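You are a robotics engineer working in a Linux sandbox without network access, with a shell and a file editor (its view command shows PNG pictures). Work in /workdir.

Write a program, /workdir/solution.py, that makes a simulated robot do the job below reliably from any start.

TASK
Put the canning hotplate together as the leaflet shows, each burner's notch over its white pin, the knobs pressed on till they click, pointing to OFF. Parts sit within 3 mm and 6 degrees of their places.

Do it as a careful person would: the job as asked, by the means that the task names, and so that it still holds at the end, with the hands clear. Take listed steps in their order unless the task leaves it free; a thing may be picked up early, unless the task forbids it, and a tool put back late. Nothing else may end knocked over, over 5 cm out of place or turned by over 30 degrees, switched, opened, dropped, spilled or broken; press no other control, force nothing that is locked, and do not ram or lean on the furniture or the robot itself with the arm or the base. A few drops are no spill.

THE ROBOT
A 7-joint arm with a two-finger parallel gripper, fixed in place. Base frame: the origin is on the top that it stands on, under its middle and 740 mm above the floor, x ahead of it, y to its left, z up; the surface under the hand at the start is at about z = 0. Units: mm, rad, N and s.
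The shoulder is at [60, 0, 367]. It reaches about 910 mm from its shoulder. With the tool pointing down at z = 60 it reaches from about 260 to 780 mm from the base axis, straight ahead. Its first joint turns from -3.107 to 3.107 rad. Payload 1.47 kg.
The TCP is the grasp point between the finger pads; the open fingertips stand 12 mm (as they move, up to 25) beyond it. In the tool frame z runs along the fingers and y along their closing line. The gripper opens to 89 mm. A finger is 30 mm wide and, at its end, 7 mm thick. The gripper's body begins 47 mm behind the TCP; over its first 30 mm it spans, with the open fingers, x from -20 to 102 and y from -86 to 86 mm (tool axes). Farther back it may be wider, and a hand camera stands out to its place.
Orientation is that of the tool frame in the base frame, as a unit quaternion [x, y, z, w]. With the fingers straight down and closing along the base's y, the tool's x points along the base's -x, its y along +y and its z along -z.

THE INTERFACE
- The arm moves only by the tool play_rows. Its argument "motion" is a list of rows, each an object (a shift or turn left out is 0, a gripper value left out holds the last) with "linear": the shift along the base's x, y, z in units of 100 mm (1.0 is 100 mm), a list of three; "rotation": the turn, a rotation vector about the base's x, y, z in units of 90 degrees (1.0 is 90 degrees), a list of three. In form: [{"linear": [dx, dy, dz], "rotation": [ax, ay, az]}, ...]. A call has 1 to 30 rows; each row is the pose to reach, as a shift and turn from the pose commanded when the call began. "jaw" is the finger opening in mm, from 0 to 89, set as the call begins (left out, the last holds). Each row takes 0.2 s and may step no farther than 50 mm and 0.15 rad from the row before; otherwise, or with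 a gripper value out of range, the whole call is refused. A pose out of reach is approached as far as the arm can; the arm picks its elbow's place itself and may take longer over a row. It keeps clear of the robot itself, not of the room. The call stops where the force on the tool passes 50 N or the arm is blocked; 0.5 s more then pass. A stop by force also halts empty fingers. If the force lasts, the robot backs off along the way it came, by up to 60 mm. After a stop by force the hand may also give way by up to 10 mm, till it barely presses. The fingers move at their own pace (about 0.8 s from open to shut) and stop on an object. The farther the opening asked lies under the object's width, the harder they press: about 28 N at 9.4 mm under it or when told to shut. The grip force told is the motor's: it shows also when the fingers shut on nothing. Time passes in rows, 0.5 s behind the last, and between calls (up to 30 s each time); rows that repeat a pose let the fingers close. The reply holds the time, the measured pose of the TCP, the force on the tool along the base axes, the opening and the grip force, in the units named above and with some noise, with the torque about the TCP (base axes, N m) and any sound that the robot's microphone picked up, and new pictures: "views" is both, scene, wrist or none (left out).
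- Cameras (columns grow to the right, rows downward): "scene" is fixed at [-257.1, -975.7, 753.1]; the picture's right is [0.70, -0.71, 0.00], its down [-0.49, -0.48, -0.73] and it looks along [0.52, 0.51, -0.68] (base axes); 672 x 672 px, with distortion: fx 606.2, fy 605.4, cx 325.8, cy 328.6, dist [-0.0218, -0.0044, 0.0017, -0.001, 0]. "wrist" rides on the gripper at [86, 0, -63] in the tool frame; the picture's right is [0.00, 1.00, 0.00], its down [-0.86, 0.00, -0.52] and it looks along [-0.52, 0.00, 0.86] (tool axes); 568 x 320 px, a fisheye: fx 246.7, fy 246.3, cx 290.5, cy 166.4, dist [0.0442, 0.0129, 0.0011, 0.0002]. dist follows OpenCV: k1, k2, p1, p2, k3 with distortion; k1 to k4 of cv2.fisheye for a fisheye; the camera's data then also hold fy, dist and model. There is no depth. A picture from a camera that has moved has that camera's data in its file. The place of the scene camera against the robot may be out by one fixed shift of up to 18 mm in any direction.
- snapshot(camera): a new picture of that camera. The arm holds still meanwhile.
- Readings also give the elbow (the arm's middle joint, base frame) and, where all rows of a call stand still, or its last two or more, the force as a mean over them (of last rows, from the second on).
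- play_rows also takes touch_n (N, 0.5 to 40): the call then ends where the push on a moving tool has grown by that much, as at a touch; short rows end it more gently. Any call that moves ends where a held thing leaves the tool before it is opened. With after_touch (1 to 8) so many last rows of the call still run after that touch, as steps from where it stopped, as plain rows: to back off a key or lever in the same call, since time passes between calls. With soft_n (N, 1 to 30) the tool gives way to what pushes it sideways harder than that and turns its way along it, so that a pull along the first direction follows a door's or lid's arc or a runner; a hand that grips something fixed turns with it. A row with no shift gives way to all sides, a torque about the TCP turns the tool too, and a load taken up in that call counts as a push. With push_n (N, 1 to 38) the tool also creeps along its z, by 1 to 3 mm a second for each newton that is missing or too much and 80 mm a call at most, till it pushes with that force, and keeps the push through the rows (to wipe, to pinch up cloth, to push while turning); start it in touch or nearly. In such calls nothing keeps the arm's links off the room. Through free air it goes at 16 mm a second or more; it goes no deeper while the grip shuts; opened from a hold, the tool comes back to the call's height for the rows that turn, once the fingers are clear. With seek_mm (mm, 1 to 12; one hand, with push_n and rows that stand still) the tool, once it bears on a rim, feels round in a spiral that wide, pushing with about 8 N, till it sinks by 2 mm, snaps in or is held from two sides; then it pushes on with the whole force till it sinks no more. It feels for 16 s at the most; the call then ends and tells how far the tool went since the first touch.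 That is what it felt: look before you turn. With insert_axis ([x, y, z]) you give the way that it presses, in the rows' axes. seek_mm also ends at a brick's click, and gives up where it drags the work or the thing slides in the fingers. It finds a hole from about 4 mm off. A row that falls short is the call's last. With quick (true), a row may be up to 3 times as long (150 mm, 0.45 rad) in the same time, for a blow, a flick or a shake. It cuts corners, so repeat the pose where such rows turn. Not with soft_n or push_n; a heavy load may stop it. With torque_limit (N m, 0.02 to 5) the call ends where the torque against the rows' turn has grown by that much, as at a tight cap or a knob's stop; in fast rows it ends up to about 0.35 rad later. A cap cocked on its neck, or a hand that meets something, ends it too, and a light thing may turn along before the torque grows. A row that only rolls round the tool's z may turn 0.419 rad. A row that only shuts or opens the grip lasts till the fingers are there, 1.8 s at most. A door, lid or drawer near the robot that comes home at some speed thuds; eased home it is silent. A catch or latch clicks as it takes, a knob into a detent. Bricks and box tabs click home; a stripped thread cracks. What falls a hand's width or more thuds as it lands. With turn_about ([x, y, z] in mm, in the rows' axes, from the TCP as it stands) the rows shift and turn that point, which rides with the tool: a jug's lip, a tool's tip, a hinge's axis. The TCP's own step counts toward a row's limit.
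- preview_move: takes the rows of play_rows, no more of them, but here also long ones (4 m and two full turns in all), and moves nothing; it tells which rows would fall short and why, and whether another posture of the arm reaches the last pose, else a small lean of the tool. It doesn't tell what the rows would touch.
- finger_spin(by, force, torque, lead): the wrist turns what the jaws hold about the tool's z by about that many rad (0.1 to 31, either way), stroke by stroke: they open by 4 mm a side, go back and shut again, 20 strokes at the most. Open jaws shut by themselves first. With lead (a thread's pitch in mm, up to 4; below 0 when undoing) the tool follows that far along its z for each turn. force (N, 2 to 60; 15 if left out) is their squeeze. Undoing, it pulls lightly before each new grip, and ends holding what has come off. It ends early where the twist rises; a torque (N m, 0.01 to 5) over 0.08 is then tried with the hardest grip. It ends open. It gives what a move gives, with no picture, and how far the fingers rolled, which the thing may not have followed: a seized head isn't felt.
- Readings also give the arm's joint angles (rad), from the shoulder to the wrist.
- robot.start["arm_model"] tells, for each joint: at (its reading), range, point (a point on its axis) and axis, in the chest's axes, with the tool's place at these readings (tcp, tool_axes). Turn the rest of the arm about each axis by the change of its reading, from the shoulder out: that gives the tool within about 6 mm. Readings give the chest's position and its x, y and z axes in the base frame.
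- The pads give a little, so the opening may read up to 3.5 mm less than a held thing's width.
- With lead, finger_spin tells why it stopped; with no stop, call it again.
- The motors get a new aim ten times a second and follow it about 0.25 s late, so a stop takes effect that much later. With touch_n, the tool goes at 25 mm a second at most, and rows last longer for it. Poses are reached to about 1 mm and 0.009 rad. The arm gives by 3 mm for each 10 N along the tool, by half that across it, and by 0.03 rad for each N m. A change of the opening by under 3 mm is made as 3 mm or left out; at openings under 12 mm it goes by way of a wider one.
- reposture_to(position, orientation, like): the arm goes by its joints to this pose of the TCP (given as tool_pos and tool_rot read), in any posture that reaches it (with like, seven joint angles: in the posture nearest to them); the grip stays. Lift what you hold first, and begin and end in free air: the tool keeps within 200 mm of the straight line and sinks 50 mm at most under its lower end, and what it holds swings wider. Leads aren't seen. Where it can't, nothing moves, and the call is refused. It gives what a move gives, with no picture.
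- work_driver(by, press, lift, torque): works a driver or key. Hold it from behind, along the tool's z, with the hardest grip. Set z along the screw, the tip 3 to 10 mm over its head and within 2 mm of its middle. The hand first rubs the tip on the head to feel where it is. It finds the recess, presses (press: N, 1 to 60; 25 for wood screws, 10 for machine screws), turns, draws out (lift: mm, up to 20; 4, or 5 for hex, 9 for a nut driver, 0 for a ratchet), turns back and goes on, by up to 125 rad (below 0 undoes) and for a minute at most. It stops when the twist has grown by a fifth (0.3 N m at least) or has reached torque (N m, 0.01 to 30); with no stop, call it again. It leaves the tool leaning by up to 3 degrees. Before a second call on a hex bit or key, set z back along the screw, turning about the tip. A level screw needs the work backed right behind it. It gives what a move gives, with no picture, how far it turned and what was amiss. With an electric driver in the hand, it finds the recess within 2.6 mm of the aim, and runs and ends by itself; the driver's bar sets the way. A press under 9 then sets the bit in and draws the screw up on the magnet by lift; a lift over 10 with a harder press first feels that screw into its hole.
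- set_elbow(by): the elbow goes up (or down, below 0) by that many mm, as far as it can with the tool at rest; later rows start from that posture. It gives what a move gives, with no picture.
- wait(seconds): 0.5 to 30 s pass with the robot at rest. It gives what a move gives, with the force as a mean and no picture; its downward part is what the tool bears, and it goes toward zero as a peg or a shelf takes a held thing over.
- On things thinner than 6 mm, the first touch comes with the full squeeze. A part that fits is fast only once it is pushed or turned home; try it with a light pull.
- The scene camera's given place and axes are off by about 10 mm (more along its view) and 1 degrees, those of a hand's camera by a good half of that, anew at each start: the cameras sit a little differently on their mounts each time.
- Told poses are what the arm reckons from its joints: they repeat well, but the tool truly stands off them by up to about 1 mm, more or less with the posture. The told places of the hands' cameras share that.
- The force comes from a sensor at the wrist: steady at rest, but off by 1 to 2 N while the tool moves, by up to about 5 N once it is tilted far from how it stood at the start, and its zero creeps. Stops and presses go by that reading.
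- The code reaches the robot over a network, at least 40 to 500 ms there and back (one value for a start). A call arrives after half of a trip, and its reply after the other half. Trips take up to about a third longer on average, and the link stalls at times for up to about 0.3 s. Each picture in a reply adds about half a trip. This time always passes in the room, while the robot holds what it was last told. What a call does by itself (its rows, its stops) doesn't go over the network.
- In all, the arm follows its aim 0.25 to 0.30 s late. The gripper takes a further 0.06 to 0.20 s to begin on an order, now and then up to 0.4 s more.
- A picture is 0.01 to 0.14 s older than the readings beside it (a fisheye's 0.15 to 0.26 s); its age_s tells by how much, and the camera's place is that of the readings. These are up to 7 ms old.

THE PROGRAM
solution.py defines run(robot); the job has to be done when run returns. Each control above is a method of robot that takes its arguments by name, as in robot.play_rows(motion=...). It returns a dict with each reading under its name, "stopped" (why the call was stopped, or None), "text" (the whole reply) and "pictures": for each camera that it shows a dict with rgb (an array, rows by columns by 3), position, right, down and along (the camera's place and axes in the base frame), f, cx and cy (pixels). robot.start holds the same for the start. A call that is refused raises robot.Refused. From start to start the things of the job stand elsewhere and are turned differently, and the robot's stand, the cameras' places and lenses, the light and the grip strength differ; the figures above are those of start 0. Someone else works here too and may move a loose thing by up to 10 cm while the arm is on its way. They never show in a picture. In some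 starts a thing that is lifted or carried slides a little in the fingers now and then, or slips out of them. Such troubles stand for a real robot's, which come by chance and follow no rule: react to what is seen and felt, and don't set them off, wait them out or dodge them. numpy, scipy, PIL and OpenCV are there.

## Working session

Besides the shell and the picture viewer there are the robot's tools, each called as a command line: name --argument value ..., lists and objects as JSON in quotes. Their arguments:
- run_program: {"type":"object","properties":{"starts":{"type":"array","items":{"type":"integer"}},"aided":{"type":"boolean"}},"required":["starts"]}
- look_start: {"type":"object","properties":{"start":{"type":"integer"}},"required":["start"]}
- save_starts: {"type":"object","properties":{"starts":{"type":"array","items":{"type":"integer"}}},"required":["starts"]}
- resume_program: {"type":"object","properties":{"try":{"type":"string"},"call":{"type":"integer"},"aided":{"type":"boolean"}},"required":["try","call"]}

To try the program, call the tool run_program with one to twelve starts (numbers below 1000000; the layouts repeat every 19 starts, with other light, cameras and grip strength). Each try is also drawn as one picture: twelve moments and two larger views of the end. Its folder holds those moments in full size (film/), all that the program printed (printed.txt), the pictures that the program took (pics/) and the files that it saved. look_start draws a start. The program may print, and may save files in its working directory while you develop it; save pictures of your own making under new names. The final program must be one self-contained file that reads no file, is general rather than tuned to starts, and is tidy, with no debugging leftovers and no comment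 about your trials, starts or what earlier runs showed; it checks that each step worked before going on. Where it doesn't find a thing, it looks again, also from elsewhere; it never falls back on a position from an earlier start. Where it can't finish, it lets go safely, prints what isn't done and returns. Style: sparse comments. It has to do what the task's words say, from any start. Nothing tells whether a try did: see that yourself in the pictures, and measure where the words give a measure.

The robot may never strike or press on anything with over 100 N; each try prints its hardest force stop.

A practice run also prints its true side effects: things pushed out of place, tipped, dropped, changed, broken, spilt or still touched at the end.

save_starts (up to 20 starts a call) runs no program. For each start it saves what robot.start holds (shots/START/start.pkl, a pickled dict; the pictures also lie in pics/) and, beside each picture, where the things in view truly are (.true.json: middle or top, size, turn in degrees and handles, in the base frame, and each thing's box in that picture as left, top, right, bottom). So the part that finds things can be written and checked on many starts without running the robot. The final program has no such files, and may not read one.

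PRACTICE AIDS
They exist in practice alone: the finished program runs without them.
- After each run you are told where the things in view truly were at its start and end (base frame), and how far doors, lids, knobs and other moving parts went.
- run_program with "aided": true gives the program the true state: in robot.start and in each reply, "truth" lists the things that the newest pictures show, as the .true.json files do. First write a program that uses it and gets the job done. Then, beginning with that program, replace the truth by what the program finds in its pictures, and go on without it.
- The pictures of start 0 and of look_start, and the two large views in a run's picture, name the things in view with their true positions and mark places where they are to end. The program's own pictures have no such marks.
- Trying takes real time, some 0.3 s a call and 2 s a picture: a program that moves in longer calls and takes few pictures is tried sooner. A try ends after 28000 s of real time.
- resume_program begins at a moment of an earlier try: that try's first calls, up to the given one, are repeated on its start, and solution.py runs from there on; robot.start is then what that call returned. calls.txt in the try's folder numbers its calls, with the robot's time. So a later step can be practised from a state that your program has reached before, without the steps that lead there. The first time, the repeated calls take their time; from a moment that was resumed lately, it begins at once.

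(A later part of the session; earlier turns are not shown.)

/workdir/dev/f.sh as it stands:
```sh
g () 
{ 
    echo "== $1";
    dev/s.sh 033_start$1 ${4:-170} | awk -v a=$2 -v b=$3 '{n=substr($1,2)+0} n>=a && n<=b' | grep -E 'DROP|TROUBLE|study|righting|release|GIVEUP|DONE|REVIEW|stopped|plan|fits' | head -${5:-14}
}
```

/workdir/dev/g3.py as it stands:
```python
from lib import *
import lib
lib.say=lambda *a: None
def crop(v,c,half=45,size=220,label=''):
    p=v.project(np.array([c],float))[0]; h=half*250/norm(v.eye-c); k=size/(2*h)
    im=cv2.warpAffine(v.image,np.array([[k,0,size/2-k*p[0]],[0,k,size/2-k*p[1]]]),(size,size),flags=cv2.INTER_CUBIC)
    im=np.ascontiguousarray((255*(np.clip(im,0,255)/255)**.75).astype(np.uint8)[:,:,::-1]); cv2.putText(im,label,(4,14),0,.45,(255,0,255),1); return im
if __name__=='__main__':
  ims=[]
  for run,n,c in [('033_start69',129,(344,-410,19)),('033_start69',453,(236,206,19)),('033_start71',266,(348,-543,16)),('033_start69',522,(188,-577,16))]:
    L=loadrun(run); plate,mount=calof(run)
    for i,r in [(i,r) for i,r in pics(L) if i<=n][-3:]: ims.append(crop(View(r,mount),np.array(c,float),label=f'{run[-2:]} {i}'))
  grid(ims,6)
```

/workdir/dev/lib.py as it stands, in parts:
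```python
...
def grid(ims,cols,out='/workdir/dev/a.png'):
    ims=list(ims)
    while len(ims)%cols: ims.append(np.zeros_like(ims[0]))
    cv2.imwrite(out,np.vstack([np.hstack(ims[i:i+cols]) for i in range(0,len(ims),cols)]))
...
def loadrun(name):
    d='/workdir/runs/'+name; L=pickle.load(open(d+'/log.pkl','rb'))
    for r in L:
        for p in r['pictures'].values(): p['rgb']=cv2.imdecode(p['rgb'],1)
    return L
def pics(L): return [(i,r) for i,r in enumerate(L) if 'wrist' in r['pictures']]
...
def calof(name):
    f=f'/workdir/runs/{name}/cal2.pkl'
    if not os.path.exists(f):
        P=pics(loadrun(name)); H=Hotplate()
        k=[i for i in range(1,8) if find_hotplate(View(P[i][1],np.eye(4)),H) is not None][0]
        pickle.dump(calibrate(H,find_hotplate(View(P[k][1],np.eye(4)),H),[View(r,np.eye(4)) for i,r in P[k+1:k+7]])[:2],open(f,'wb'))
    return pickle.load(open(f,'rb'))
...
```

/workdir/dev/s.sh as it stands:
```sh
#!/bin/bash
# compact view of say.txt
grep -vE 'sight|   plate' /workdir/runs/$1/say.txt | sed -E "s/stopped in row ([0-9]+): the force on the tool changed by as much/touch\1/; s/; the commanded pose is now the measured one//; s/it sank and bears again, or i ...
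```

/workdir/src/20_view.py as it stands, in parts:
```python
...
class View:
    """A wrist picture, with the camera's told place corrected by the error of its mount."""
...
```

run_program --starts '[74,75,76,77,78,79,80,81]' --aided true

```text
start 74: the program ran to its end; ended at 970 s after 498 calls; force stops 0; side effects: none; picture: runs/034_start74/film.png
truly, at the start (base frame, mm): canning hotplate middle [270.0, -330.0, 40.0], turned -90.0 degrees; drip ring middle [187.0, 55.0, 16.0], turned -90.0 degrees; large burner head middle [257.0, -577.0, 19.0], turned 168.0 degrees; large burner cap middle [367.0, -36.0, 16.0], turned -29.0 degrees; pan support middle [430.0, 95.0, 28.0], turned 0.0 degrees; drip ring middle [167.0, -744.0, 16.0], turned 92.0 degrees; small burner head middle [267.0, -69.0, 19.0], turned 58.0 degrees; small burner cap middle [346.0, -568.0, 16.0], turned 171.0 degrees; pan support middle [347.0, -766.0, 28.0], turned -11.0 degrees; canning hotplate knob middle [180.0, -80.0, 21.0], turned -50.0 degrees; canning hotplate knob middle [32.0, -581.0, 13.0], turned -9.0 degrees; canning hotplate leaflet middle [530.0, -330.0, 133.0], turned -90.0 degrees; burner board middle [275.0, 5.0, 4.0], turned -90.0 degrees
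truly, at the end (base frame, mm): canning hotplate middle [270.0, -330.0, 40.0], turned -90.0 degrees; drip ring middle [291.0, -244.0, 66.0], turned -164.0 degrees; large burner cap middle [290.0, -245.0, 84.0], turned -66.0 degrees; pan support middle [290.0, -244.0, 82.0], turned -90.0 degrees; drip ring middle [290.0, -415.0, 66.0], turned 110.0 degrees; small burner cap middle [290.0, -416.0, 84.0], turned 175.0 degrees; pan support middle [291.0, -416.0, 82.0], turned 90.0 degrees; canning hotplate knob middle [179.0, -244.0, 73.0], turned -90.0 degrees; canning hotplate knob middle [179.0, -416.0, 73.0], turned -91.0 degrees; canning hotplate leaflet middle [530.0, -330.0, 133.0], turned -90.0 degrees; burner board middle [275.0, 5.0, 4.0], turned -90.0 degrees
calls 496 real 1863 cpu 146 sim 969.8

start 75: the program ran to its end; ended at 919 s after 418 calls; force stops 0; side effects: none; picture: runs/034_start75/film.png
truly, at the start (base frame, mm): canning hotplate middle [288.0, -337.0, 40.0], turned -92.0 degrees; drip ring middle [187.0, 55.0, 16.0], turned -90.0 degrees; large burner head middle [285.0, -580.0, 19.0], turned -125.0 degrees; large burner cap middle [380.0, -80.0, 16.0], turned -90.0 degrees; pan support middle [372.0, 141.0, 28.0], turned -16.0 degrees; drip ring middle [166.0, -761.0, 16.0], turned 179.0 degrees; small burner head middle [353.0, 5.0, 19.0], turned 121.0 degrees; small burner cap middle [380.0, -580.0, 16.0], turned -90.0 degrees; pan support middle [357.0, -764.0, 28.0], turned -22.0 degrees; canning hotplate knob middle [180.0, -80.0, 21.0], turned -50.0 degrees; canning hotplate knob middle [126.0, -568.0, 21.0], turned -12.0 degrees
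truly, at the end (base frame, mm): canning hotplate middle [288.0, -337.0, 40.0], turned -92.0 degrees; drip ring middle [311.0, -252.0, 66.0], turned -168.0 degrees; large burner head middle [310.0, -252.0, 71.0], turned -90.0 degrees; large burner cap middle [310.0, -251.0, 84.0], turned -74.0 degrees; pan support middle [310.0, -252.0, 82.0], turned -92.0 degrees; drip ring middle [305.0, -424.0, 66.0], turned -166.0 degrees; small burner head middle [427.0, -155.0, 14.0], turned -161.0 degrees; small burner cap middle [380.0, -579.0, 16.0], turned -90.0 degrees; pan support middle [306.0, -423.0, 82.0], turned 89.0 degrees; canning hotplate knob middle [177.0, -136.0, 14.0], turned 20.0 degrees; canning hotplate knob middle [194.0, -421.0, 73.0], turned -92.0 degrees; canning hotplate leaflet middle [534.0, -324.0, 133.0], turned -91.0 degrees; burner board middle [275.0, 5.0, 4.0], turned -90.0 degrees; second burner board middle [275.0, -664.0, 4.0], turned -90.0 degrees
GIVEUP small burner head right
GIVEUP knob left
calls 418 real 1639 cpu 215 sim 919.2

start 76: the program ran to its end; ended at 1205 s after 540 calls; force stops 0; side effects: none; picture: runs/034_start76/film.png
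truly, at the start (base frame, mm): canning hotplate middle [270.0, -330.0, 40.0], turned -90.0 degrees; drip ring middle [187.0, 55.0, 16.0], turned -90.0 degrees; large burner head middle [285.0, -580.0, 19.0], turned -125.0 degrees; large burner cap middle [380.0, -80.0, 16.0], turned -90.0 degrees; pan support middle [357.0, 66.0, 28.0], turned 8.0 degrees; drip ring middle [103.0, -696.0, 14.0], turned -112.0 degrees; small burner head middle [285.0, -80.0, 19.0], turned -55.0 degrees; small burner cap middle [373.0, -574.0, 16.0], turned -105.0 degrees; pan support middle [391.0, -737.0, 28.0], turned 136.0 degrees; canning hotplate knob middle [180.0, -80.0, 21.0], turned -50.0 degrees; canning hotplate knob middle [91.0, -576.0, 13.0], turned 93.0 degrees; canning hotplate leaflet middle [530.0, -330.0, 133.0], turned -90.0 degrees
truly, at the end (base frame, mm): canning hotplate middle [270.0, -330.0, 40.0], turned -90.0 degrees; drip ring middle [290.0, -245.0, 66.0], turned -164.0 degrees; large burner head middle [290.0, -245.0, 71.0], turned -90.0 degrees; large burner cap middle [289.0, -244.0, 84.0], turned -31.0 degrees; pan support middle [291.0, -244.0, 82.0], turned -90.0 degrees; drip ring middle [290.0, -415.0, 66.0], turned -89.0 degrees; small burner head middle [290.0, -416.0, 71.0], turned -90.0 degrees; small burner cap middle [290.0, -416.0, 84.0], turned 70.0 degrees; pan support middle [290.0, -416.0, 82.0], turned -180.0 degrees; canning hotplate knob middle [179.0, -244.0, 73.0], turned -90.0 degrees; canning hotplate knob middle [179.0, -416.0, 73.0], turned -90.0 degrees; canning hotplate leaflet middle [531.0, -330.0, 133.0], turned -90.0 degrees; burner board middle [275.0, 5.0, 4.0], turned -90.0 degrees
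calls 539 real 2139 cpu 147 sim 1204.5

start 77: the program ran to its end; ended at 1185 s after 521 calls; force stops 0; side effects: none; picture: runs/034_start77/film.png
truly, at the start (base frame, mm): canning hotplate middle [270.0, -330.0, 40.0], turned -90.0 degrees; drip ring middle [187.0, 55.0, 16.0], turned -90.0 degrees; large burner head middle [285.0, -580.0, 19.0], turned -125.0 degrees; large burner cap middle [380.0, -80.0, 16.0], turned -90.0 degrees; pan support middle [397.0, 98.0, 28.0], turned -3.0 degrees; drip ring middle [162.0, -759.0, 16.0], turned -69.0 degrees; small burner head middle [291.0, -22.0, 19.0], turned 31.0 degrees; small burner cap middle [383.0, -593.0, 16.0], turned 11.0 degrees; pan support middle [348.0, -713.0, 32.0], turned -90.0 degrees; canning hotplate knob middle [180.0, -80.0, 21.0], turned -50.0 degrees; canning hotplate knob middle [117.0, -587.0, 19.0], turned 14.0 degrees; second burner board middle [275.0, -665.0, 4.0], turned -90.0 degrees
truly, at the end (base frame, mm): canning hotplate middle [270.0, -330.0, 40.0], turned -90.0 degrees; drip ring middle [291.0, -244.0, 66.0], turned -166.0 degrees; large burner head middle [290.0, -244.0, 71.0], turned -90.0 degrees; large burner cap middle [290.0, -243.0, 84.0], turned -98.0 degrees; pan support middle [291.0, -244.0, 82.0], turned -90.0 degrees; drip ring middle [290.0, -416.0, 66.0], turned -54.0 degrees; small burner head middle [290.0, -416.0, 71.0], turned -90.0 degrees; small burner cap middle [291.0, -416.0, 84.0], turned -45.0 degrees; pan support middle [290.0, -417.0, 82.0], turned -90.0 degrees; canning hotplate knob middle [179.0, -416.0, 73.0], turned -90.0 degrees; canning hotplate knob middle [179.0, -244.0, 73.0], turned -90.0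 degrees; canning hotplate leaflet middle [530.0, -330.0, 133.0], turned -90.0 degrees; burner board middle [275.0, 5.0, 4.0], turned -90.0 degrees
calls 520 real 2172 cpu 144 sim 1185.0

start 78: the program ran to its end; ended at 878 s after 432 calls; force stops 0; side effects: none; picture: runs/034_start78/film.png
truly, at the start (base frame, mm): canning hotplate middle [286.0, -334.0, 40.0], turned -92.0 degrees; drip ring middle [187.0, 55.0, 16.0], turned -90.0 degrees; large burner head middle [285.0, -580.0, 19.0], turned -125.0 degrees; large burner cap middle [380.0, -80.0, 16.0], turned -90.0 degrees; pan support middle [436.0, 89.0, 28.0], turned -146.0 degrees; drip ring middle [159.0, -761.0, 16.0], turned 27.0 degrees; small burner head middle [287.0, -104.0, 19.0], turned 36.0 degrees; small burner cap middle [380.0, -580.0, 16.0], turned -90.0 degrees; pan support middle [348.0, -713.0, 32.0], turned -90.0 degrees; canning hotplate knob middle [180.0, -80.0, 21.0], turned -50.0 degrees; canning hotplate knob middle [138.0, -562.0, 21.0], turned 4.0 degrees; second burner board middle [275.0, -665.0, 4.0], turned -90.0 degrees
truly, at the end (base frame, mm): canning hotplate middle [286.0, -334.0, 40.0], turned -92.0 degrees; drip ring middle [309.0, -250.0, 66.0], turned -166.0 degrees; large burner head middle [309.0, -249.0, 71.0], turned -91.0 degrees; large burner cap middle [309.0, -249.0, 84.0], turned 57.0 degrees; pan support middle [309.0, -249.0, 82.0], turned 178.0 degrees; drip ring middle [304.0, -422.0, 66.0], turned 54.0 degrees; small burner head middle [304.0, -421.0, 71.0], turned -91.0 degrees; small burner cap middle [304.0, -421.0, 84.0], turned -83.0 degrees; pan support middle [304.0, -421.0, 82.0], turned -92.0 degrees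; canning hotplate knob middle [198.0, -246.0, 73.0], turned -92.0 degrees; canning hotplate knob middle [193.0, -418.0, 73.0], turned -92.0 degrees; canning hotplate leaflet middle [534.0, -331.0, 133.0], turned -91.0 degrees; burner board middle [275.0, 5.0, 4.0], turned -90.0 degrees
calls 433 real 1732 cpu 126 sim 877.6

start 79: the program ran to its end; ended at 980 s after 476 calls; force stops 0; side effects: none; picture: runs/034_start79/film.png
truly, at the start (base frame, mm): canning hotplate middle [283.0, -337.0, 40.0], turned -88.0 degrees; drip ring middle [187.0, 55.0, 16.0], turned -90.0 degrees; large burner head middle [285.0, -580.0, 19.0], turned -125.0 degrees; large burner cap middle [380.0, -80.0, 16.0], turned -90.0 degrees; pan support middle [371.0, 93.0, 28.0], turned 56.0 degrees; drip ring middle [183.0, -770.0, 16.0], turned -62.0 degrees; small burner head middle [282.0, -100.0, 19.0], turned -139.0 degrees; small burner cap middle [372.0, -598.0, 16.0], turned -144.0 degrees; pan support middle [383.0, -726.0, 28.0], turned -102.0 degrees; canning hotplate knob middle [180.0, -80.0, 21.0], turned -50.0 degrees; canning hotplate knob middle [175.0, -588.0, 21.0], turned 17.0 degrees; canning hotplate leaflet middle [535.0, -358.0, 133.0], turned -89.0 degrees
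truly, at the end (base frame, mm): canning hotplate middle [283.0, -337.0, 40.0], turned -88.0 degrees; drip ring middle [302.0, -251.0, 66.0], turned -163.0 degrees; large burner head middle [301.0, -251.0, 71.0], turned -88.0 degrees; large burner cap middle [301.0, -251.0, 84.0], turned -127.0 degrees; pan support middle [302.0, -251.0, 82.0], turned 2.0 degrees; drip ring middle [306.0, -422.0, 66.0], turned -47.0 degrees; small burner head middle [306.0, -422.0, 71.0], turned -86.0 degrees; small burner cap middle [306.0, -422.0, 84.0], turned -60.0 degrees; pan support middle [306.0, -423.0, 82.0], turned -179.0 degrees; canning hotplate knob middle [195.0, -426.0, 73.0], turned -88.0 degrees; canning hotplate knob middle [190.0, -254.0, 73.0], turned -89.0 degrees; canning hotplate leaflet middle [535.0, -358.0, 133.0], turned -89.0 degrees; burner board middle [275.0, 5.0, 4.0], turned -90.0 degrees
calls 474 real 1852 cpu 116 sim 979.9

start 80: the program ran to its end; ended at 1238 s after 525 calls; force stops 0; side effects: none; picture: runs/034_start80/film.png
truly, at the start (base frame, mm): canning hotplate middle [320.0, 120.0, 40.0], turned -90.0 degrees; drip ring middle [237.0, 505.0, 16.0], turned -90.0 degrees; large burner head middle [349.0, -133.0, 19.0], turned 167.0 degrees; large burner cap middle [424.0, 387.0, 16.0], turned 131.0 degrees; pan support middle [460.0, 567.0, 28.0], turned 175.0 degrees; drip ring middle [189.0, -281.0, 16.0], turned -30.0 degrees; small burner head middle [337.0, 425.0, 19.0], turned -180.0 degrees; small burner cap middle [451.0, -138.0, 16.0], turned -125.0 degrees; pan support middle [460.0, -284.0, 28.0], turned 49.0 degrees; canning hotplate knob middle [230.0, 370.0, 21.0], turned -50.0 degrees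; canning hotplate knob middle [244.0, -118.0, 21.0], turned -110.0 degrees; canning hotplate leaflet middle [580.0, 120.0, 133.0], turned -90.0 degrees; second burner board middle [325.0, -215.0, 4.0], turned -90.0 degrees
truly, at the end (base frame, mm): canning hotplate middle [320.0, 120.0, 40.0], turned -90.0 degrees; drip ring middle [340.0, 205.0, 66.0], turned -120.0 degrees; large burner head middle [341.0, 206.0, 71.0], turned -90.0 degrees; large burner cap middle [340.0, 206.0, 84.0], turned -169.0 degrees; pan support middle [341.0, 206.0, 82.0], turned 180.0 degrees; drip ring middle [340.0, 34.0, 66.0], turned 49.0 degrees; small burner head middle [340.0, 34.0, 71.0], turned -90.0 degrees; small burner cap middle [340.0, 34.0, 84.0], turned -85.0 degrees; pan support middle [340.0, 34.0, 82.0], turned 90.0 degrees; canning hotplate knob middle [229.0, 206.0, 73.0], turned -90.0 degrees; canning hotplate knob middle [229.0, 34.0, 73.0], turned -91.0 degrees; canning hotplate leaflet middle [580.0, 120.0, 133.0], turned -90.0 degrees; second burner board middle [325.0, -215.0, 4.0], turned -90.0 degrees; burner board middle [325.0, 455.0, 4.0], turned -90.0 degrees
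calls 523 real 2203 cpu 170 sim 1237.9

start 81: the program ran to its end; ended at 1499 s after 687 calls; force stops 0; side effects: none; picture: runs/034_start81/film.png
truly, at the start (base frame, mm): canning hotplate middle [270.0, -330.0, 40.0], turned -90.0 degrees; drip ring middle [187.0, 55.0, 16.0], turned -90.0 degrees; large burner head middle [285.0, -580.0, 19.0], turned -125.0 degrees; large burner cap middle [380.0, -80.0, 16.0], turned -90.0 degrees; pan support middle [408.0, 50.0, 28.0], turned -101.0 degrees; drip ring middle [184.0, -769.0, 16.0], turned 169.0 degrees; small burner head middle [288.0, -30.0, 19.0], turned -85.0 degrees; small burner cap middle [380.0, -580.0, 16.0], turned -90.0 degrees; pan support middle [348.0, -713.0, 32.0], turned -90.0 degrees; canning hotplate knob middle [180.0, -80.0, 21.0], turned -50.0 degrees; canning hotplate knob middle [178.0, -602.0, 21.0], turned -109.0 degrees
truly, at the end (base frame, mm): canning hotplate middle [270.0, -330.0, 40.0], turned -90.0 degrees; drip ring middle [291.0, -243.0, 66.0], turned -165.0 degrees; large burner head middle [290.0, -244.0, 71.0], turned -89.0 degrees; large burner cap middle [289.0, -245.0, 84.0], turned -151.0 degrees; pan support middle [290.0, -244.0, 82.0], turned -180.0 degrees; drip ring middle [291.0, -417.0, 66.0], turned -178.0 degrees; small burner head middle [290.0, -416.0, 71.0], turned -89.0 degrees; small burner cap middle [404.0, -518.0, 11.0], turned 31.0 degrees; pan support middle [290.0, -416.0, 82.0], turned -90.0 degrees; canning hotplate knob middle [179.0, -244.0, 73.0], turned -90.0 degrees; canning hotplate knob middle [179.0, -416.0, 73.0], turned -90.0 degrees; canning hotplate leaflet middle [538.0, -340.0, 133.0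], turned -90.0 degrees; burner board middle [275.0, 5.0, 4.0], turned -90.0 degrees
GIVEUP small burner cap right
calls 686 real 2531 cpu 346 sim 1498.9
```

```bash
cd /workdir; . dev/f.sh; for s in 74 75 76 77 78 79 80 81; do echo -n "$s: "; dev/s.sh 034_start$s 150 | grep -E 'DONE|GIVEUP' | grep -vE 'ring|support' | sed -E 's/^\[([0-9]+) t[0-9]+\] /\1:/; s/burner //; s/DONE //; s/ (left|right)//' | tr '\n' ';'; echo; done; grep -hE 'blocked|leant|limit at' runs/034*/say.txt | cut -c1-200 | head; dev/s.sh 034_start75 150 | grep -E 'DROP|study|righting' | awk '!s[$3$4$5$6]++' | head -14;  dev/s.sh 034_start81 150 | grep -E 'small burner cap|righting' | grep -v votes | head -8
```

```text
74: 119:large head 2;176:small head 3;226:large cap 2;301:small cap 3;412:knob 2;482:knob 3;
75: 112:large head 2;166:GIVEUP small head;237:large cap 3;366:GIVEUP knob;408:knob 2;
76: 132:large head 2;174:small head 2;276:large cap 4;393:small cap 5;482:knob 2;528:knob 2;
77: 103:large head 2;168:small head 2;253:large cap 3;297:small cap 2;448:knob 5;509:knob 3;
78: 96:large head 2;156:small head 3;241:large cap 3;287:small cap 2;374:knob 2;420:knob 2;
79: 123:large head 3;168:small head 2;211:large cap 2;281:small cap 4;414:knob 4;463:knob 2;
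80: 97:large head 2;199:small head 4;259:large cap 3;310:small cap 2;463:knob 5;510:knob 2;
81: 371:large head 6;421:small head 2;465:large cap 2;519:GIVEUP small cap;606:knob 2;673:knob 3;
[60 t120] study drip ring [165.2 -761.4 8.3] tilt 0 m 0.85 ERR [-0.8 -0.4 0.3] tilt 0
[87 t170] DROP large burner head [318.9 -281.4 104.1] [([324.0, -291.0, 74.0], 7)]
[99 t194] study large burner head [323.6 -293.2 63.4] tilt 7 m 0.90 ERR [-0.8 -1. 0.3] tilt 7 yaw -0.2
[125 t242] DROP small burner head [353.9 -155.3 108.7] [([427.0, -156.0, 14.0], 37)]
[142 t271] study small burner head [431.7 -151.9 5.9] tilt 38 m 0.74 ERR [-0.9 -0.8 0.6] tilt 37 yaw 100.6
[142 t271] no righting [426.1 -155.8 14.6] 1608 0 1461 0.0
[148 t291] no righting [425.8 -155.7 14.5] 1542 0 1425 0.0
[154 t311] no righting [426. -155.8 14.1] 1660 0 1527 0.0
[160 t332] no righting [426. -155.9 14.2] 1658 0 1527 0.0
[181 t384] DROP large burner cap [346.9 -110.5 112.7] [([355.0, -139.0, 28.0], 119)]
[200 t426] study large burner cap [355.1 -132.6 35.] tilt 125 m 0.60 ERR [-0.3 -0.1 2.3] tilt 119
[200 t426] righting lean 8 -> 72 tilt 53 drop 0 cost 0.5 6.6 2.3 [165.4 -761.2 8.7]
[294 t635] study pan support [377.5 -728.1 3.4] tilt 4 m 0.99 ERR [-1. -0.5 -0.6] tilt 4 yaw 0.0
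[326 t698] DROP knob [194.4 -154.4 112.4] [([177.0, -136.0, 14.0], 105), ([126.0, -568.0, 21.0], 0)]
[468 t1053] plan small burner cap cost 0.6 = 0.0 + 0.0 + 0.6 rolls -134 -134 lean 0
[471 t1061] take small burner cap [380.4 -580.6 8.1] tilt 0.7 m 0.93 n 3 moved [-0.1 0.5 0.1 2. 1. -0.] ERR [0.3 -0.6 0.1] tilt 0
[478 t1071] DROP small burner cap [374.9 -569.8 113.4] [([404.0, -518.0, 11.0], 168)]
[478 t1071] TROUBLE the small burner cap slipped out of the fingers
[493 t1101] study small burner cap [404.2 -516.8 18.7] tilt 168 m 0.97 ERR [0.3 -0.4 -0.2] tilt 168
[493 t1101] no righting [404.3 -518.4 10.8] 611 0 514 0.0
[493 t1101] TROUBLE there is no way to set the small burner cap upright
[499 t1115] study small burner cap [404.4 -516.5 18.] tilt 168 m 0.96 ERR [0.5 -0.2 -0.8] tilt 168
```

```bash
cd /workdir; . dev/f.sh; g 2>/dev/null >/dev/null; dev/s.sh 034_start81 170 | awk '{n=substr($1,2)+0} n>=60 && n<=371' | grep -E 'DROP|TROUBLE|study|righting|release|shut' | head -30; echo; dev/s.sh 034_start77 170 | awk '{n=substr($1,2)+0} n>=330 && n<=448' | grep -E 'DROP|TROUBLE|study|righting|release|shut' | head -22; cat runs/034*/say.txt | grep TROUBLE | sed -E 's/.*TROUBLE //; s/(large|small) burner //' | sort | uniq -c | sort -rn
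```

```text
[67 t130] shut 55.0 26.9 None [0.1 0. 0.1 0.1 0. -0.] [-0.5, 0.5, 0.9]
[71 t136] DROP large burner head [320.5 -351. 111.8] [([318.0, -344.0, 71.0], 13)]
[71 t136] TROUBLE the large burner head slipped out of the fingers
[122 t260] TROUBLE the large burner head was not found
[179 t401] TROUBLE the large burner head was not found
[237 t544] TROUBLE the large burner head was not found
[295 t692] TROUBLE the large burner head was not found
[357 t841] study large burner head [317.5 -347.1 60.3] tilt 13 m 0.86 ERR [0.7 -1. 0.] tilt 13 yaw -1.1
[363 t853] shut 55.7 27.1 None [-0. -0.2 0.4 0.2 0.1 -0.2] [-1.5, 0.2, 1.1]

[348 t770] shut 11.8 28.3 None [0.3 0.1 -0.5 -0.1 0.1 0.3] [-0.3, -0.5, -0.7]
[351 t776] DROP knob [184.7 -92. 106.4] [([196.0, -122.0, 18.0], 124), ([117.0, -587.0, 19.0], 24)]
[351 t776] TROUBLE the knob slipped out of the fingers
[369 t814] study knob [187.1 -114. 26.] tilt 125 m 0.93 ERR [-1. 0.8 0.6] tilt 124 yaw -113.6
[369 t814] righting lean 36 -> 72 tilt 43 drop 9 cost 1.9 7.3 1.7 [395. 98.9 4.1]
[373 t828] shut 48.1 0.1 touch10 as was asked; the commanded pose now lies on the row's line, as far along as the tool got [-0.5 -0.2 -3.5 0.3 0.3 -0.] [-0.2, -0.4, 0.5]
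[375 t831] TROUBLE the knob was not gripped
[381 t846] study knob [188.8 -114.4 25.2] tilt 126 m 0.92 ERR [-0.4 0.6 0.5] tilt 126 yaw -127.6
[381 t846] righting lean 24 -> 72 tilt 54 drop 9 cost 2.4 9.5 1.7 [395. 98.9 4.1]
[388 t865] shut 33.7 25.0 None [0. 0.2 -0.7 0.1 -0. -0.1] [-0.2, -0.1, -0.7]
[393 t876] release [1.8 -0.2 -0.5 0. 0. 0.] [-1.7, 0.1, 0.1] ERR [1.3 6.4 -3.5] tilt 77 yaw -23.5
[395 t880] TROUBLE the knob lay so that it could not be fitted
[409 t915] study knob [121.5 -586.1 6.7] tilt 25 m 0.93 ERR [-0.9 0.7 -0.4] tilt 24 yaw -1.9
[415 t929] shut 11.8 16.8 None [-0.4 0.1 -0.6 0.4 0.2 0.2] [-0.1, 1.1, 0.4]
[419 t939] DROP knob [183.4 -309.1 114.1] [([404.0, 54.0, 19.0], 118), ([183.0, -310.0, 71.0], 0)]
[419 t939] TROUBLE the knob slipped out of the fingers
[434 t978] study knob [182.6 -309.2 58.2] tilt 0 m 0.98 ERR [-0.4 0.9 0.2] tilt 0 yaw -0.1
[440 t994] shut 11.8 28.0 None [-0.7 0.2 0. -0.1 -0.4 0.1] [0.0, 0.1, -0.6]
     18 the cap slipped out of the fingers
     17 the head slipped out of the fingers
     16 the knob slipped out of the fingers
      8 the cap lay so that it could not be fitted
      7 the knob lay so that it could not be fitted
      5 there is no way to set the knob upright
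      5 there is no way to set the head upright
      5 there is no way to set the cap upright
      4 the head was not found
      4 the head lay so that it could not be fitted
      3 the knob was not gripped
      2 the pan support slipped out of the fingers
      2 the drip ring slipped out of the fingers
      1 the pan support has slid too far in the fingers
      1 the cap has moved
      1 it is not clear how the knob lies
```

```bash
cd /workdir; awk '{n=substr($1,2)+0} n>=71 && n<=125' runs/034_start81/say.txt | grep -v ' plate\|SWING\|votes' | cut -c1-150 | head -12; grep -A12 'slid too far' runs/034*/say.txt | head -3 | cut -c1-200; grep -B12 'slid too far' runs/034*/say.txt | grep -v SWING | cut -c22-220; cd dev; cat > g5.py <<'E'
from g3 import *
L=loadrun('034_start81'); plate,mount=calof('034_start81')
grid([crop(View(r,mount),np.array([318,-344,71.]),70,200,str(i)) for i,r in pics(L) if 72<=i<=125][:12],6)
E
python3 g5.py
```

```text
[71 t136] DROP large burner head [ 320.5 -351.   111.8] [([318.0, -344.0, 71.0], 13)]
[71 t136] TROUBLE the large burner head slipped out of the fingers
[75 t141] sits drip ring m 0.76 [-0.  -0.3 -0.5  0.4 -1.1 -0. ] ERR [ 0.2 -1.1 -0.5] tilt 0
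[77 t146]    sight large burner head [276.8 -15.7  13.7] tilt 68 m 1.00 n 1 ERR [-32.5 323.  -53.2] tilt 13 yaw 142.9
[90 t178]    sight large burner head [275.  -36.9  41.6] tilt 121 m 0.94 n 1 ERR [-34.  309.7 -35.1] tilt 13 yaw -171.1
[104 t216]    sight large burner head [276.9 -27.6  30.8] tilt 128 m 0.96 n 1 ERR [-32.6 318.2 -47. ] tilt 13 yaw 178.5
[119 t254]    sight large burner head [276.5 -31.   34.2] tilt 124 m 1.00 n 1 ERR [-32.7 315.3 -43. ] tilt 13 yaw -171.5
[122 t260] TROUBLE the large burner head was not found
runs/034_start75/say.txt:[273 t580] TROUBLE the pan support has slid too far in the fingers
runs/034_start75/say.txt-[283 t598]    plate 1.00 [ 0.   0.1 -0.2]
runs/034_start75/say.txt-[283 t598] sits pan support m 0.85 [-0.5 -0.2 -0.5 -0.1  0.3 -0. ] ERR [-0.9 -0.1 -0.5] tilt 0 yaw 0.4
txt-[255 t543]    plate 1.00 [ 0.  -0.2  0.3]
txt-[256 t547] down gap -0.5 [-0.1 -0.6 -0.5 -0.1  0.1 -0. ] stopped in row 16: the force on the tool changed by as much  [0.0, 0.1, -3.7] [-0.18, -0.04, -0.01]
txt-[259 t551]    plate 1.00 [-0.1 -0.3  0.2]
txt-[259 t551] sits pan support m 0.89 [-0.2 -0.3 -0.7  0.   0.1 -0. ] ERR [-1.  -0.3  0. ] tilt 0 yaw 0.3
txt-[259 t551] DONE pan support left 1
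txt-[262 t556]    sight pan support [ 355.8 -763.     3.4] tilt 3 m 1.00 n 2 ERR [-0.7 -0.  -0.7] tilt 3 yaw 0.3
txt-[262 t556] plan pan support cost 3.0 = 2.2 + 0.5 + 0.1 rolls -47 -126 lean 23
txt-[265 t564] take pan support [ 355.6 -763.2    3.5] tilt 2.5 m 0.99 n 3 moved [-0.2  0.1  0.2 -0.1  0.1 -0. ] ERR [-0.9 -0.1 -0.5] tilt 3 yaw 0.3
txt-[268 t569] shut 8.2 20.5 None [-0.1 -0.3 -0.9 -0.4 -0.  -0. ] [-0.7, -2.1, 1.4]
txt-[273 t580]    wide 0.14 0.90 [ 22.8  -0.  -14.2   0.3 -28.   -0.2]
txt-[273 t580] hand m 0.90 [ 22.8  -0.  -14.2   0.3 -28.   -0.2] [0.0, 0.4, -4.1] ERR [-0.9 -0.8  0.1] tilt 28 yaw 0.1
txt-[273 t580]    plate 1.00 [-0.  -0.1  0.4]
txt:[273 t580] TROUBLE the pan support has slid too far in the fingers
```

View /workdir/dev/a.png

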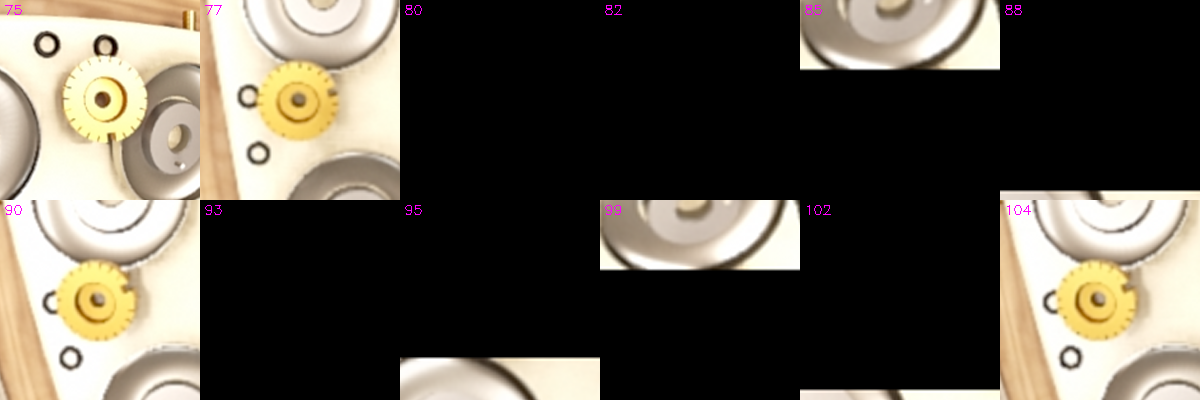

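```bash
cd /workdir; ls; ls src dev; wc -l src/*; cat dev/build.sh
```

```text
__pycache__
dev
pics
runs
shots
solution.py
src
start0
dev:
a.png
armlib.py
b.png
ba1.py
base.py
base2.py
base3.py
base4.py
build.sh
c.png
cal17.pkl
cam.py
caps.pkl
cases.pkl
crop.py
drop.py
e1.py
e2.py
e3.py
e4.py
e5.py
e6.py
e7.py
f.sh
f1.py
f2.py
f3.py
f4.py
fall.py
fing.py
g1.py
g10.py
g2.py
g3.py
g4.py
g5.py
g6.py
g7.py
g8.py
g9.py
h1.py
kin.py
lib.py
log.py
m0.png
m12.png
m18.png
m6.png
mm.py
mont.py
prof.py
resume.py
s.sh
scatter.py
sh.py
src_v1
src_v2
src_v3
t1.py
t10.py
t11.py
t12.py
t13.py
t14.py
t2.py
t3.py
t4.py
t5.py
t6.py
t7.py
t8.py
t9.py
topple.py
w0.png
w1.png
x1.py
x10.py
x2.py
x3.py
x4.py
x5.py
x6.py
x7.py
x8.py
x9.py
z.png
z2.png

src:
00_head.py
10_geom.py
20_view.py
25_room.py
30_parts.py
40_arm.py
50_find.py
60_job.py
   14 src/00_head.py
   90 src/10_geom.py
  210 src/20_view.py
   65 src/25_room.py
  355 src/30_parts.py
  189 src/40_arm.py
   64 src/50_find.py
  545 src/60_job.py
 1532 total
#!/bin/bash
cd /workdir
if [ "$1" = final ]; then cat src/*.py | grep -v '# DEV$' > solution.py; else cat src/*.py dev/log.py > solution.py; fi
python3 -m py_compile solution.py && wc -l solution.py
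```

```bash
cd /workdir; cat src/00_head.py src/10_geom.py src/20_view.py src/25_room.py
```

```text
"""Assembles the canning hotplate: drip rings, burner heads, caps, pan supports, knobs."""
from collections import namedtuple
from contextlib import suppress
from functools import cache, cached_property
from itertools import pairwise, product

import cv2
import numpy as np
from scipy.ndimage import median_filter, uniform_filter1d
from scipy.spatial import ConvexHull
from scipy.spatial.transform import Rotation

UP = np.array([0., 0., 1.])
DEG = np.pi / 180


# ---------------------------------------------------------------- poses

def rot(vector):
    return Rotation.from_rotvec(vector).as_matrix()


def rotvec(T):
    return Rotation.from_matrix(T[..., :3, :3]).as_rotvec()


def pose(position=(0, 0, 0), turn=(0, 0, 0)):
    T = np.eye(4)
    T[:3, :3], T[:3, 3] = rot(turn), position
    return T


def upright(x, y, z, yaw=0.):
    return pose((x, y, z), (0, 0, yaw))


def spun(yaw):
    return upright(0, 0, 0, yaw)


def inv(T):
    return np.linalg.inv(T)


def apply(T, points):
    return np.asarray(points, float) @ T[:3, :3].T + T[:3, 3]


def raised(T, height):
    return pose(UP * height) @ T


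def nudged(T, step):
    return T @ pose(step[:3], step[3:6])


def offset(T, other):
    D = inv(T) @ other
    return np.r_[D[:3, 3], rotvec(D)]


def norm(v):
    return np.linalg.norm(v, axis=-1)


def unit(v):
    return v / (norm(v)[..., None] + 1e-12)


def distance(A, B):
    return norm(A[:3, 3] - B[:3, 3])


def angle(A, B):
    return norm(offset(A, B)[3:])


def wrap(a, period=2 * np.pi):
    return (a + period / 2) % period - period / 2


def heading(T):
    return np.arctan2(T[1, 0] - T[0, 1], T[0, 0] + T[1, 1])


def tilt(T):
    return np.arccos(np.clip(T[2, 2], -1, 1))


def around(angles, radius=1., z=0.):
    return np.stack(np.broadcast_arrays(radius * np.cos(angles), radius * np.sin(angles), z), -1)


def circle(radius, z, count):
    return around(np.arange(count) * 2 * np.pi / count, radius, z)


def fingertip(width):
    """How far the fingertips stand beyond the TCP: the fingers swing on an arc."""
    return np.sqrt(55 ** 2 - ((width - 18) / 2) ** 2) - 30


def tool_pose(reply):
    return pose(reply["tool_pos"], Rotation.from_quat(reply["tool_rot"]).as_rotvec())


# ---------------------------------------------------------------- pictures

class Solid:
    """A convex body: its faces, and points along its edges with the two faces that meet there."""

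    def __init__(self, corners, spacing=3.):
        self.corners = corners = np.asarray(corners, float)
        hull = ConvexHull(corners)
        self.planes = np.unique(hull.equations.round(4), axis=0)
        normals, samples = hull.equations[:, :3], []
        for i, k in product(range(len(normals)), range(3)):
            j = hull.neighbors[i, k]
            if j > i and normals[i] @ normals[j] < 0.9999:
                a, b = corners[np.delete(hull.simplices[i], k)]
                count = max(1, round(norm(b - a) / spacing))
                samples += [(a + (b - a) * (n + .5) / count, b - a, normals[i], normals[j]) for n in range(count)]
        self.points, self.tangents, self.left, self.right = np.array(samples).transpose(1, 0, 2)

    def outline(self, eye):
        sight = eye - self.points
        keep = ((self.left * sight).sum(1) > 0) != ((self.right * sight).sum(1) > 0)
        outward = unit(np.cross(self.tangents[keep], sight[keep]))
        sign = np.sign((outward * (self.left + self.right)[keep]).sum(1))
        return self.points[keep], outward * sign[:, None]

    def entry(self, eye, points, margin=0.):
        """Where the sight lines enter the body: 1 is at the point, infinity is never."""
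        rate = (points - eye) @ self.planes[:, :3].T
        t = (margin - self.planes[:, :3] @ eye - self.planes[:, 3]) / np.where(rate == 0, 1e-9, rate)
        enter, leave = np.where(rate < 0, t, 0).max(1), np.where(rate >= 0, t, np.inf).min(1)
        return np.where(enter < leave, enter, np.inf)


def block(xs, ys, zs, spacing=3.):
    return Solid(list(product(xs, ys, zs)), spacing)


def lathe(profile, at=(0, 0, 0), sides=48):
    return Solid(np.vstack([circle(r / np.cos(np.pi / sides), z, sides) for r, z in profile]) + at)


def finger_boxes(width):
    """Extents along x, y and z, in the tool frame, of the parts of both fingers."""
    tip = fingertip(width)
    parts = ((15, 0, 7, -18, 0), (15, 0, 12, -42, -18), (17, 4, 26, -62, -38), (17, 4, 40, -75, -55))
    return [((-x, x), (side * (width / 2 + inner), side * (width / 2 + outer)), (tip + back, tip + front))
            for x, inner, outer, back, front in parts for side in (-1, 1)]


class View:
    """A wrist picture, with the camera's told place corrected by the error of its mount."""

    def __init__(self, reply, mount):
        picture = reply["pictures"]["wrist"]
        self.image = picture["rgb"].astype(np.float32)
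        axes = np.array([picture["right"], picture["down"], picture["along"]]).T
        self.told = pose(picture["position"], rotvec(axes))
        self.camera = self.told @ mount
        self.focal = np.array([picture["f"], picture["fy"]])
        self.centre = np.array([picture["cx"], picture["cy"]])
        self.bend = np.r_[1, picture["dist"]][::-1]
        self.tool = tool_pose(reply)
        self.fingers = [block(*box, spacing=99) for box in finger_boxes(reply["width"])]

    @property
    def eye(self):
        return self.camera[:3, 3]

    def project(self, points, camera=None):
        q = apply(inv(self.camera if camera is None else camera), points)
        theta = np.arctan2(norm(q[..., :2]), q[..., 2])
        return unit(q[..., :2]) * (theta * np.polyval(self.bend, theta ** 2))[..., None] * self.focal + self.centre

    def colours(self, pixels):
        grid = pixels.astype(np.float32)
        return np.maximum(cv2.remap(self.image, grid, None, cv2.INTER_CUBIC, borderMode=cv2.BORDER_REPLICATE), 0)

    def framed(self, pixels, border=4):
        size = np.array(self.image.shape[1::-1])
        inside = ((pixels > border) & (pixels < size - 1 - border)).all(-1)
        return inside & (norm((pixels - self.centre) / self.focal) < 1.08)

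    def shows(self, points, others=()):
        """Which points lie in the picture, clear of the fingers and not behind the other things."""
        seen = self.framed(self.project(points))
        for solids, T, depth in [(self.fingers, self.tool, 9.)] + list(others):
            eye, local = apply(inv(T), self.eye), apply(inv(T), points)
            for solid in solids:
                seen &= solid.entry(eye, local, 1.) > depth
        return seen

    def flat(self, height, middle, half, step):
        """The picture laid out on a level plane: the points, their colours and which of them are seen."""
        grid = np.arange(-half, half + step / 2, step)
        points = np.stack(np.meshgrid(middle[0] + grid, middle[1] + grid, [height], indexing="ij"), -1)[:, :, 0]
        pixels = self.project(points)
        free = np.ones(self.image.shape[:2], np.float32)
        for solid in self.fingers:
            corners = self.project(apply(self.tool, np.vstack([solid.corners, solid.points])))
            cv2.fillConvexPoly(free, cv2.convexHull(corners.astype(np.int32)), 0)
        free = cv2.remap(cv2.erode(free, np.ones((5, 5))), pixels.astype(np.float32), None, cv2.INTER_NEAREST)
        return points, self.colours(pixels), self.framed(pixels, 2) & (free > 0)


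def darkness(rgb):
    return -np.log(rgb.max(-1) + 25)


def redness(rgb):
    return np.log((rgb[..., 0] + 15) / (rgb[..., 1] + 15))


def yellowness(rgb):
    return 2 * (rgb[..., 1] - rgb[..., 2]) / (rgb[..., 1] + rgb[..., 2] + 30)


def find_edges(view, shape, T, reach, others=()):
    """For the shape's edge points in sight: the nearest fitting edge in the picture, across each."""
    points, outward, toned = shape.edges(apply(inv(T), view.eye))
    seen = view.shows(apply(T, points), others)
    points, outward, toned = points[seen], outward[seen], toned[seen]
    if not len(points):
        return points, np.zeros((0, 2)), np.zeros(0), np.zeros(0)
    pixels = view.project(apply(T, points))
    normals = unit(view.project(apply(T, points + outward)) - pixels)
    steps = np.arange(-reach - 2, reach + 2.1, .5)
    colours = view.colours(pixels[:, None] + normals[:, None] * steps[:, None])
    light = colours ** 2.2  # the lens blurs in linear light
    slope = norm(light[:, 4:] - light[:, :-4])
    before, middle, after = slope[:, 1:-3], slope[:, 2:-2], slope[:, 3:-1]
    contrast = norm(colours[:, 7:-1] - colours[:, 1:-7])
    strength = contrast / (contrast + 50) * ((middle >= before) & (middle > after) & (contrast > 15))
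    if shape.tone:
        tone = shape.tone(colours)
        strength *= np.where(toned[:, None], np.clip((tone[:, :-8] - tone[:, 8:]) / .5, 0, 1), 1)
    best = np.arange(len(points)), np.argmax(strength * np.exp(-.5 * (steps[4:-4] / reach) ** 2), 1)
    fine = (before - after)[best] / np.minimum((before - 2 * middle + after)[best], -1e-6) / 4
    gap = steps[4:-4][best[1]] + np.clip(fine, -.5, .5)
    return points, normals, (pixels * normals).sum(1) + gap, np.minimum(strength[best] / .5, 1)


def misfit(view, T, found, camera=None):
    points, normals, levels, _ = found
    return (view.project(apply(T, points), camera) * normals).sum(1) - levels


def descend(residuals, weights, sigma, x, scale):
    """Reweighted Gauss-Newton steps on edge residuals (px), with a prior of sigma round x = 0."""
    for _ in range(3):
        r = residuals(x)
        J = np.array([residuals(x + h) - r for h in np.eye(len(x)) * 1e-4]).T / 1e-4
        w = weights / (1 + (r / scale) ** 2) ** 2
        x = x - np.linalg.solve(J.T * w @ J + np.diag(sigma ** -2), J.T @ (w * r) + x / sigma ** 2)
    return x


def fit(shape, T, views, slack, reaches=(8, 5, 3, 2, 2), others=(), anchor=None):
    """Moves the shape onto its edges in the views. Returns its pose and the share of its edges that match.

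    slack tells by how much (mm and degrees) it may be off from T, along and about the anchor's axes."""
    anchor = T if anchor is None else anchor
    rest, sigma = inv(anchor) @ T, np.r_[slack[:3], np.multiply(slack[3:], DEG), .3]
    x, match = np.zeros(7), 0.
    for reach in reaches:
        found = [find_edges(view, shape, T, reach, others) for view in views]
        strength = np.concatenate([f[3] for f in found])
        if len(strength) < 6:
            return anchor @ rest, 0.

        def residuals(x):  # x[6] is the blur that makes a thing look larger or smaller
            return np.concatenate([misfit(view, nudged(anchor, x) @ rest, f) for view, f in zip(views, found)]) + x[6]

        weights = np.concatenate([f[3] * min(3, 150 / max(len(f[3]), 1)) for f in found])
        x = descend(residuals, weights, sigma, x, .6 * reach)
        T = nudged(anchor, x) @ rest
        match = np.mean((np.abs(residuals(x)) < 1.2) & (strength > .3))
    return T, match


def match_of(found):
    return found[1]


def polar_grid(reach, step):
    grid = np.arange(-int(reach / step), int(reach / step) + 1) * step
    return grid[:, None] + 1j * grid


def mean_over(values, inner, outer, step, harmonic=0):
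    """At each point, the mean of the values over a ring round it."""
    grid = polar_grid(outer, step)
    kernel = (np.abs(grid) >= inner) & (np.abs(grid) <= outer)
    kernel = kernel / kernel.sum() * np.exp(-1j * harmonic * np.angle(grid))
    total = cv2.filter2D(values.real.astype(np.float32), -1, kernel.real)
    return total - cv2.filter2D(values.imag.astype(np.float32), -1, kernel.imag) if harmonic else total


def roundness(colours, radius, step):
    """At each point, how well the edges round it follow a circle of that radius."""
    gradient = cv2.Sobel(colours, -1, 0, 1) + 1j * cv2.Sobel(colours, -1, 1, 0)
    squares = (gradient ** 2).sum(-1)
    return mean_over(squares / (np.abs(squares) + 50 ** 2), radius - 2, radius + 2, step, 2)


def peaks(score, threshold, apart, most):
    score = score.astype(np.float32)
    top = (score > threshold) & (score == cv2.dilate(score, np.ones((2 * apart + 1,) * 2)))
    return sorted(map(tuple, np.argwhere(top)), key=lambda at: -score[at])[:most]


# ---------------------------------------------------------------- room to move

def box(T, xs, ys, zs):
    low, high = np.sort([xs, ys, zs]).T
    return inv(T @ pose((low + high) / 2)), (high - low) / 2, None


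def post(T, radius, zs, bore=None):
    bore = -radius if bore is None else bore
    half = np.array([radius - bore, radius, zs[1] - zs[0]]) / 2
    return inv(T @ pose(UP * np.mean(zs))), half, (radius + bore) / 2


def floor(height):
    return box(np.eye(4), (-2000, 2000), (-2000, 2000), (-400, height))


def gaps_to(obstacle, points):
    T, half, radius = obstacle
    gaps = np.abs(apply(T, points))
    if radius is not None:
        gaps[..., 0], gaps[..., 1] = np.abs(norm(gaps[..., :2]) - radius), 0
    gaps -= half
    return norm(np.maximum(gaps, 0)) + np.minimum(gaps.max(-1), 0)


def clearance(frames, points, obstacles, enough=40.):
    """For each frame, the least distance from the obstacles of the points that ride with it."""
    frames = np.asarray(frames)
    least = np.full(len(frames), enough)
    for group in (points[norm(points) < 75], points[norm(points) >= 75]):
        if len(group):
            middle = group.mean(0)
            middles, size = frames[:, :3, :3] @ middle + frames[:, :3, 3], norm(group - middle).max()
            world = group @ frames[:, :3, :3].transpose(0, 2, 1) + frames[:, None, :3, 3]
            for obstacle in obstacles:
                near = gaps_to(obstacle, middles) < size + least
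                least[near] = np.minimum(least[near], gaps_to(obstacle, world[near]).min(1))
    return least


def skin(extents, spacing):
    """Points on the faces of a box."""
    axes = [np.linspace(a, b, int(abs(b - a) / spacing) + 2) for a, b in extents]
    points = np.array(list(product(*axes)))
    return points[(np.abs(points[:, :, None] - np.array(extents)) < 1e-6).any((1, 2))]


@cache
def hand_points(*widths):
    """The fingers at these openings, and with some room to spare the camera, the gripper and the wrist."""
    body = [((20, 108), (-36, 36), (-104, -41)), ((-42, 42), (-58, 58), (-150, -66)),
            ((-52, 52), (-52, 52), (-290, -150))]
    fingers = [skin(extents, 6 if i < 4 else 12) for width in widths for i, extents in enumerate(finger_boxes(width))]
    return np.vstack(fingers + [skin(extents, 26) for extents in body])


def hand(yaw, lean=0.):
    """Fingers down and the camera on the side of yaw, leaning so that the fingers point to that side."""
    return spun(yaw) @ pose(turn=(0, -lean, 0)) @ pose(turn=(np.pi, 0, 0))


STAND = [box(np.eye(4), (-150, 136), (-130, 200), (55, 100)), post(upright(60, 0, 0), 70, (100, 450))]
```

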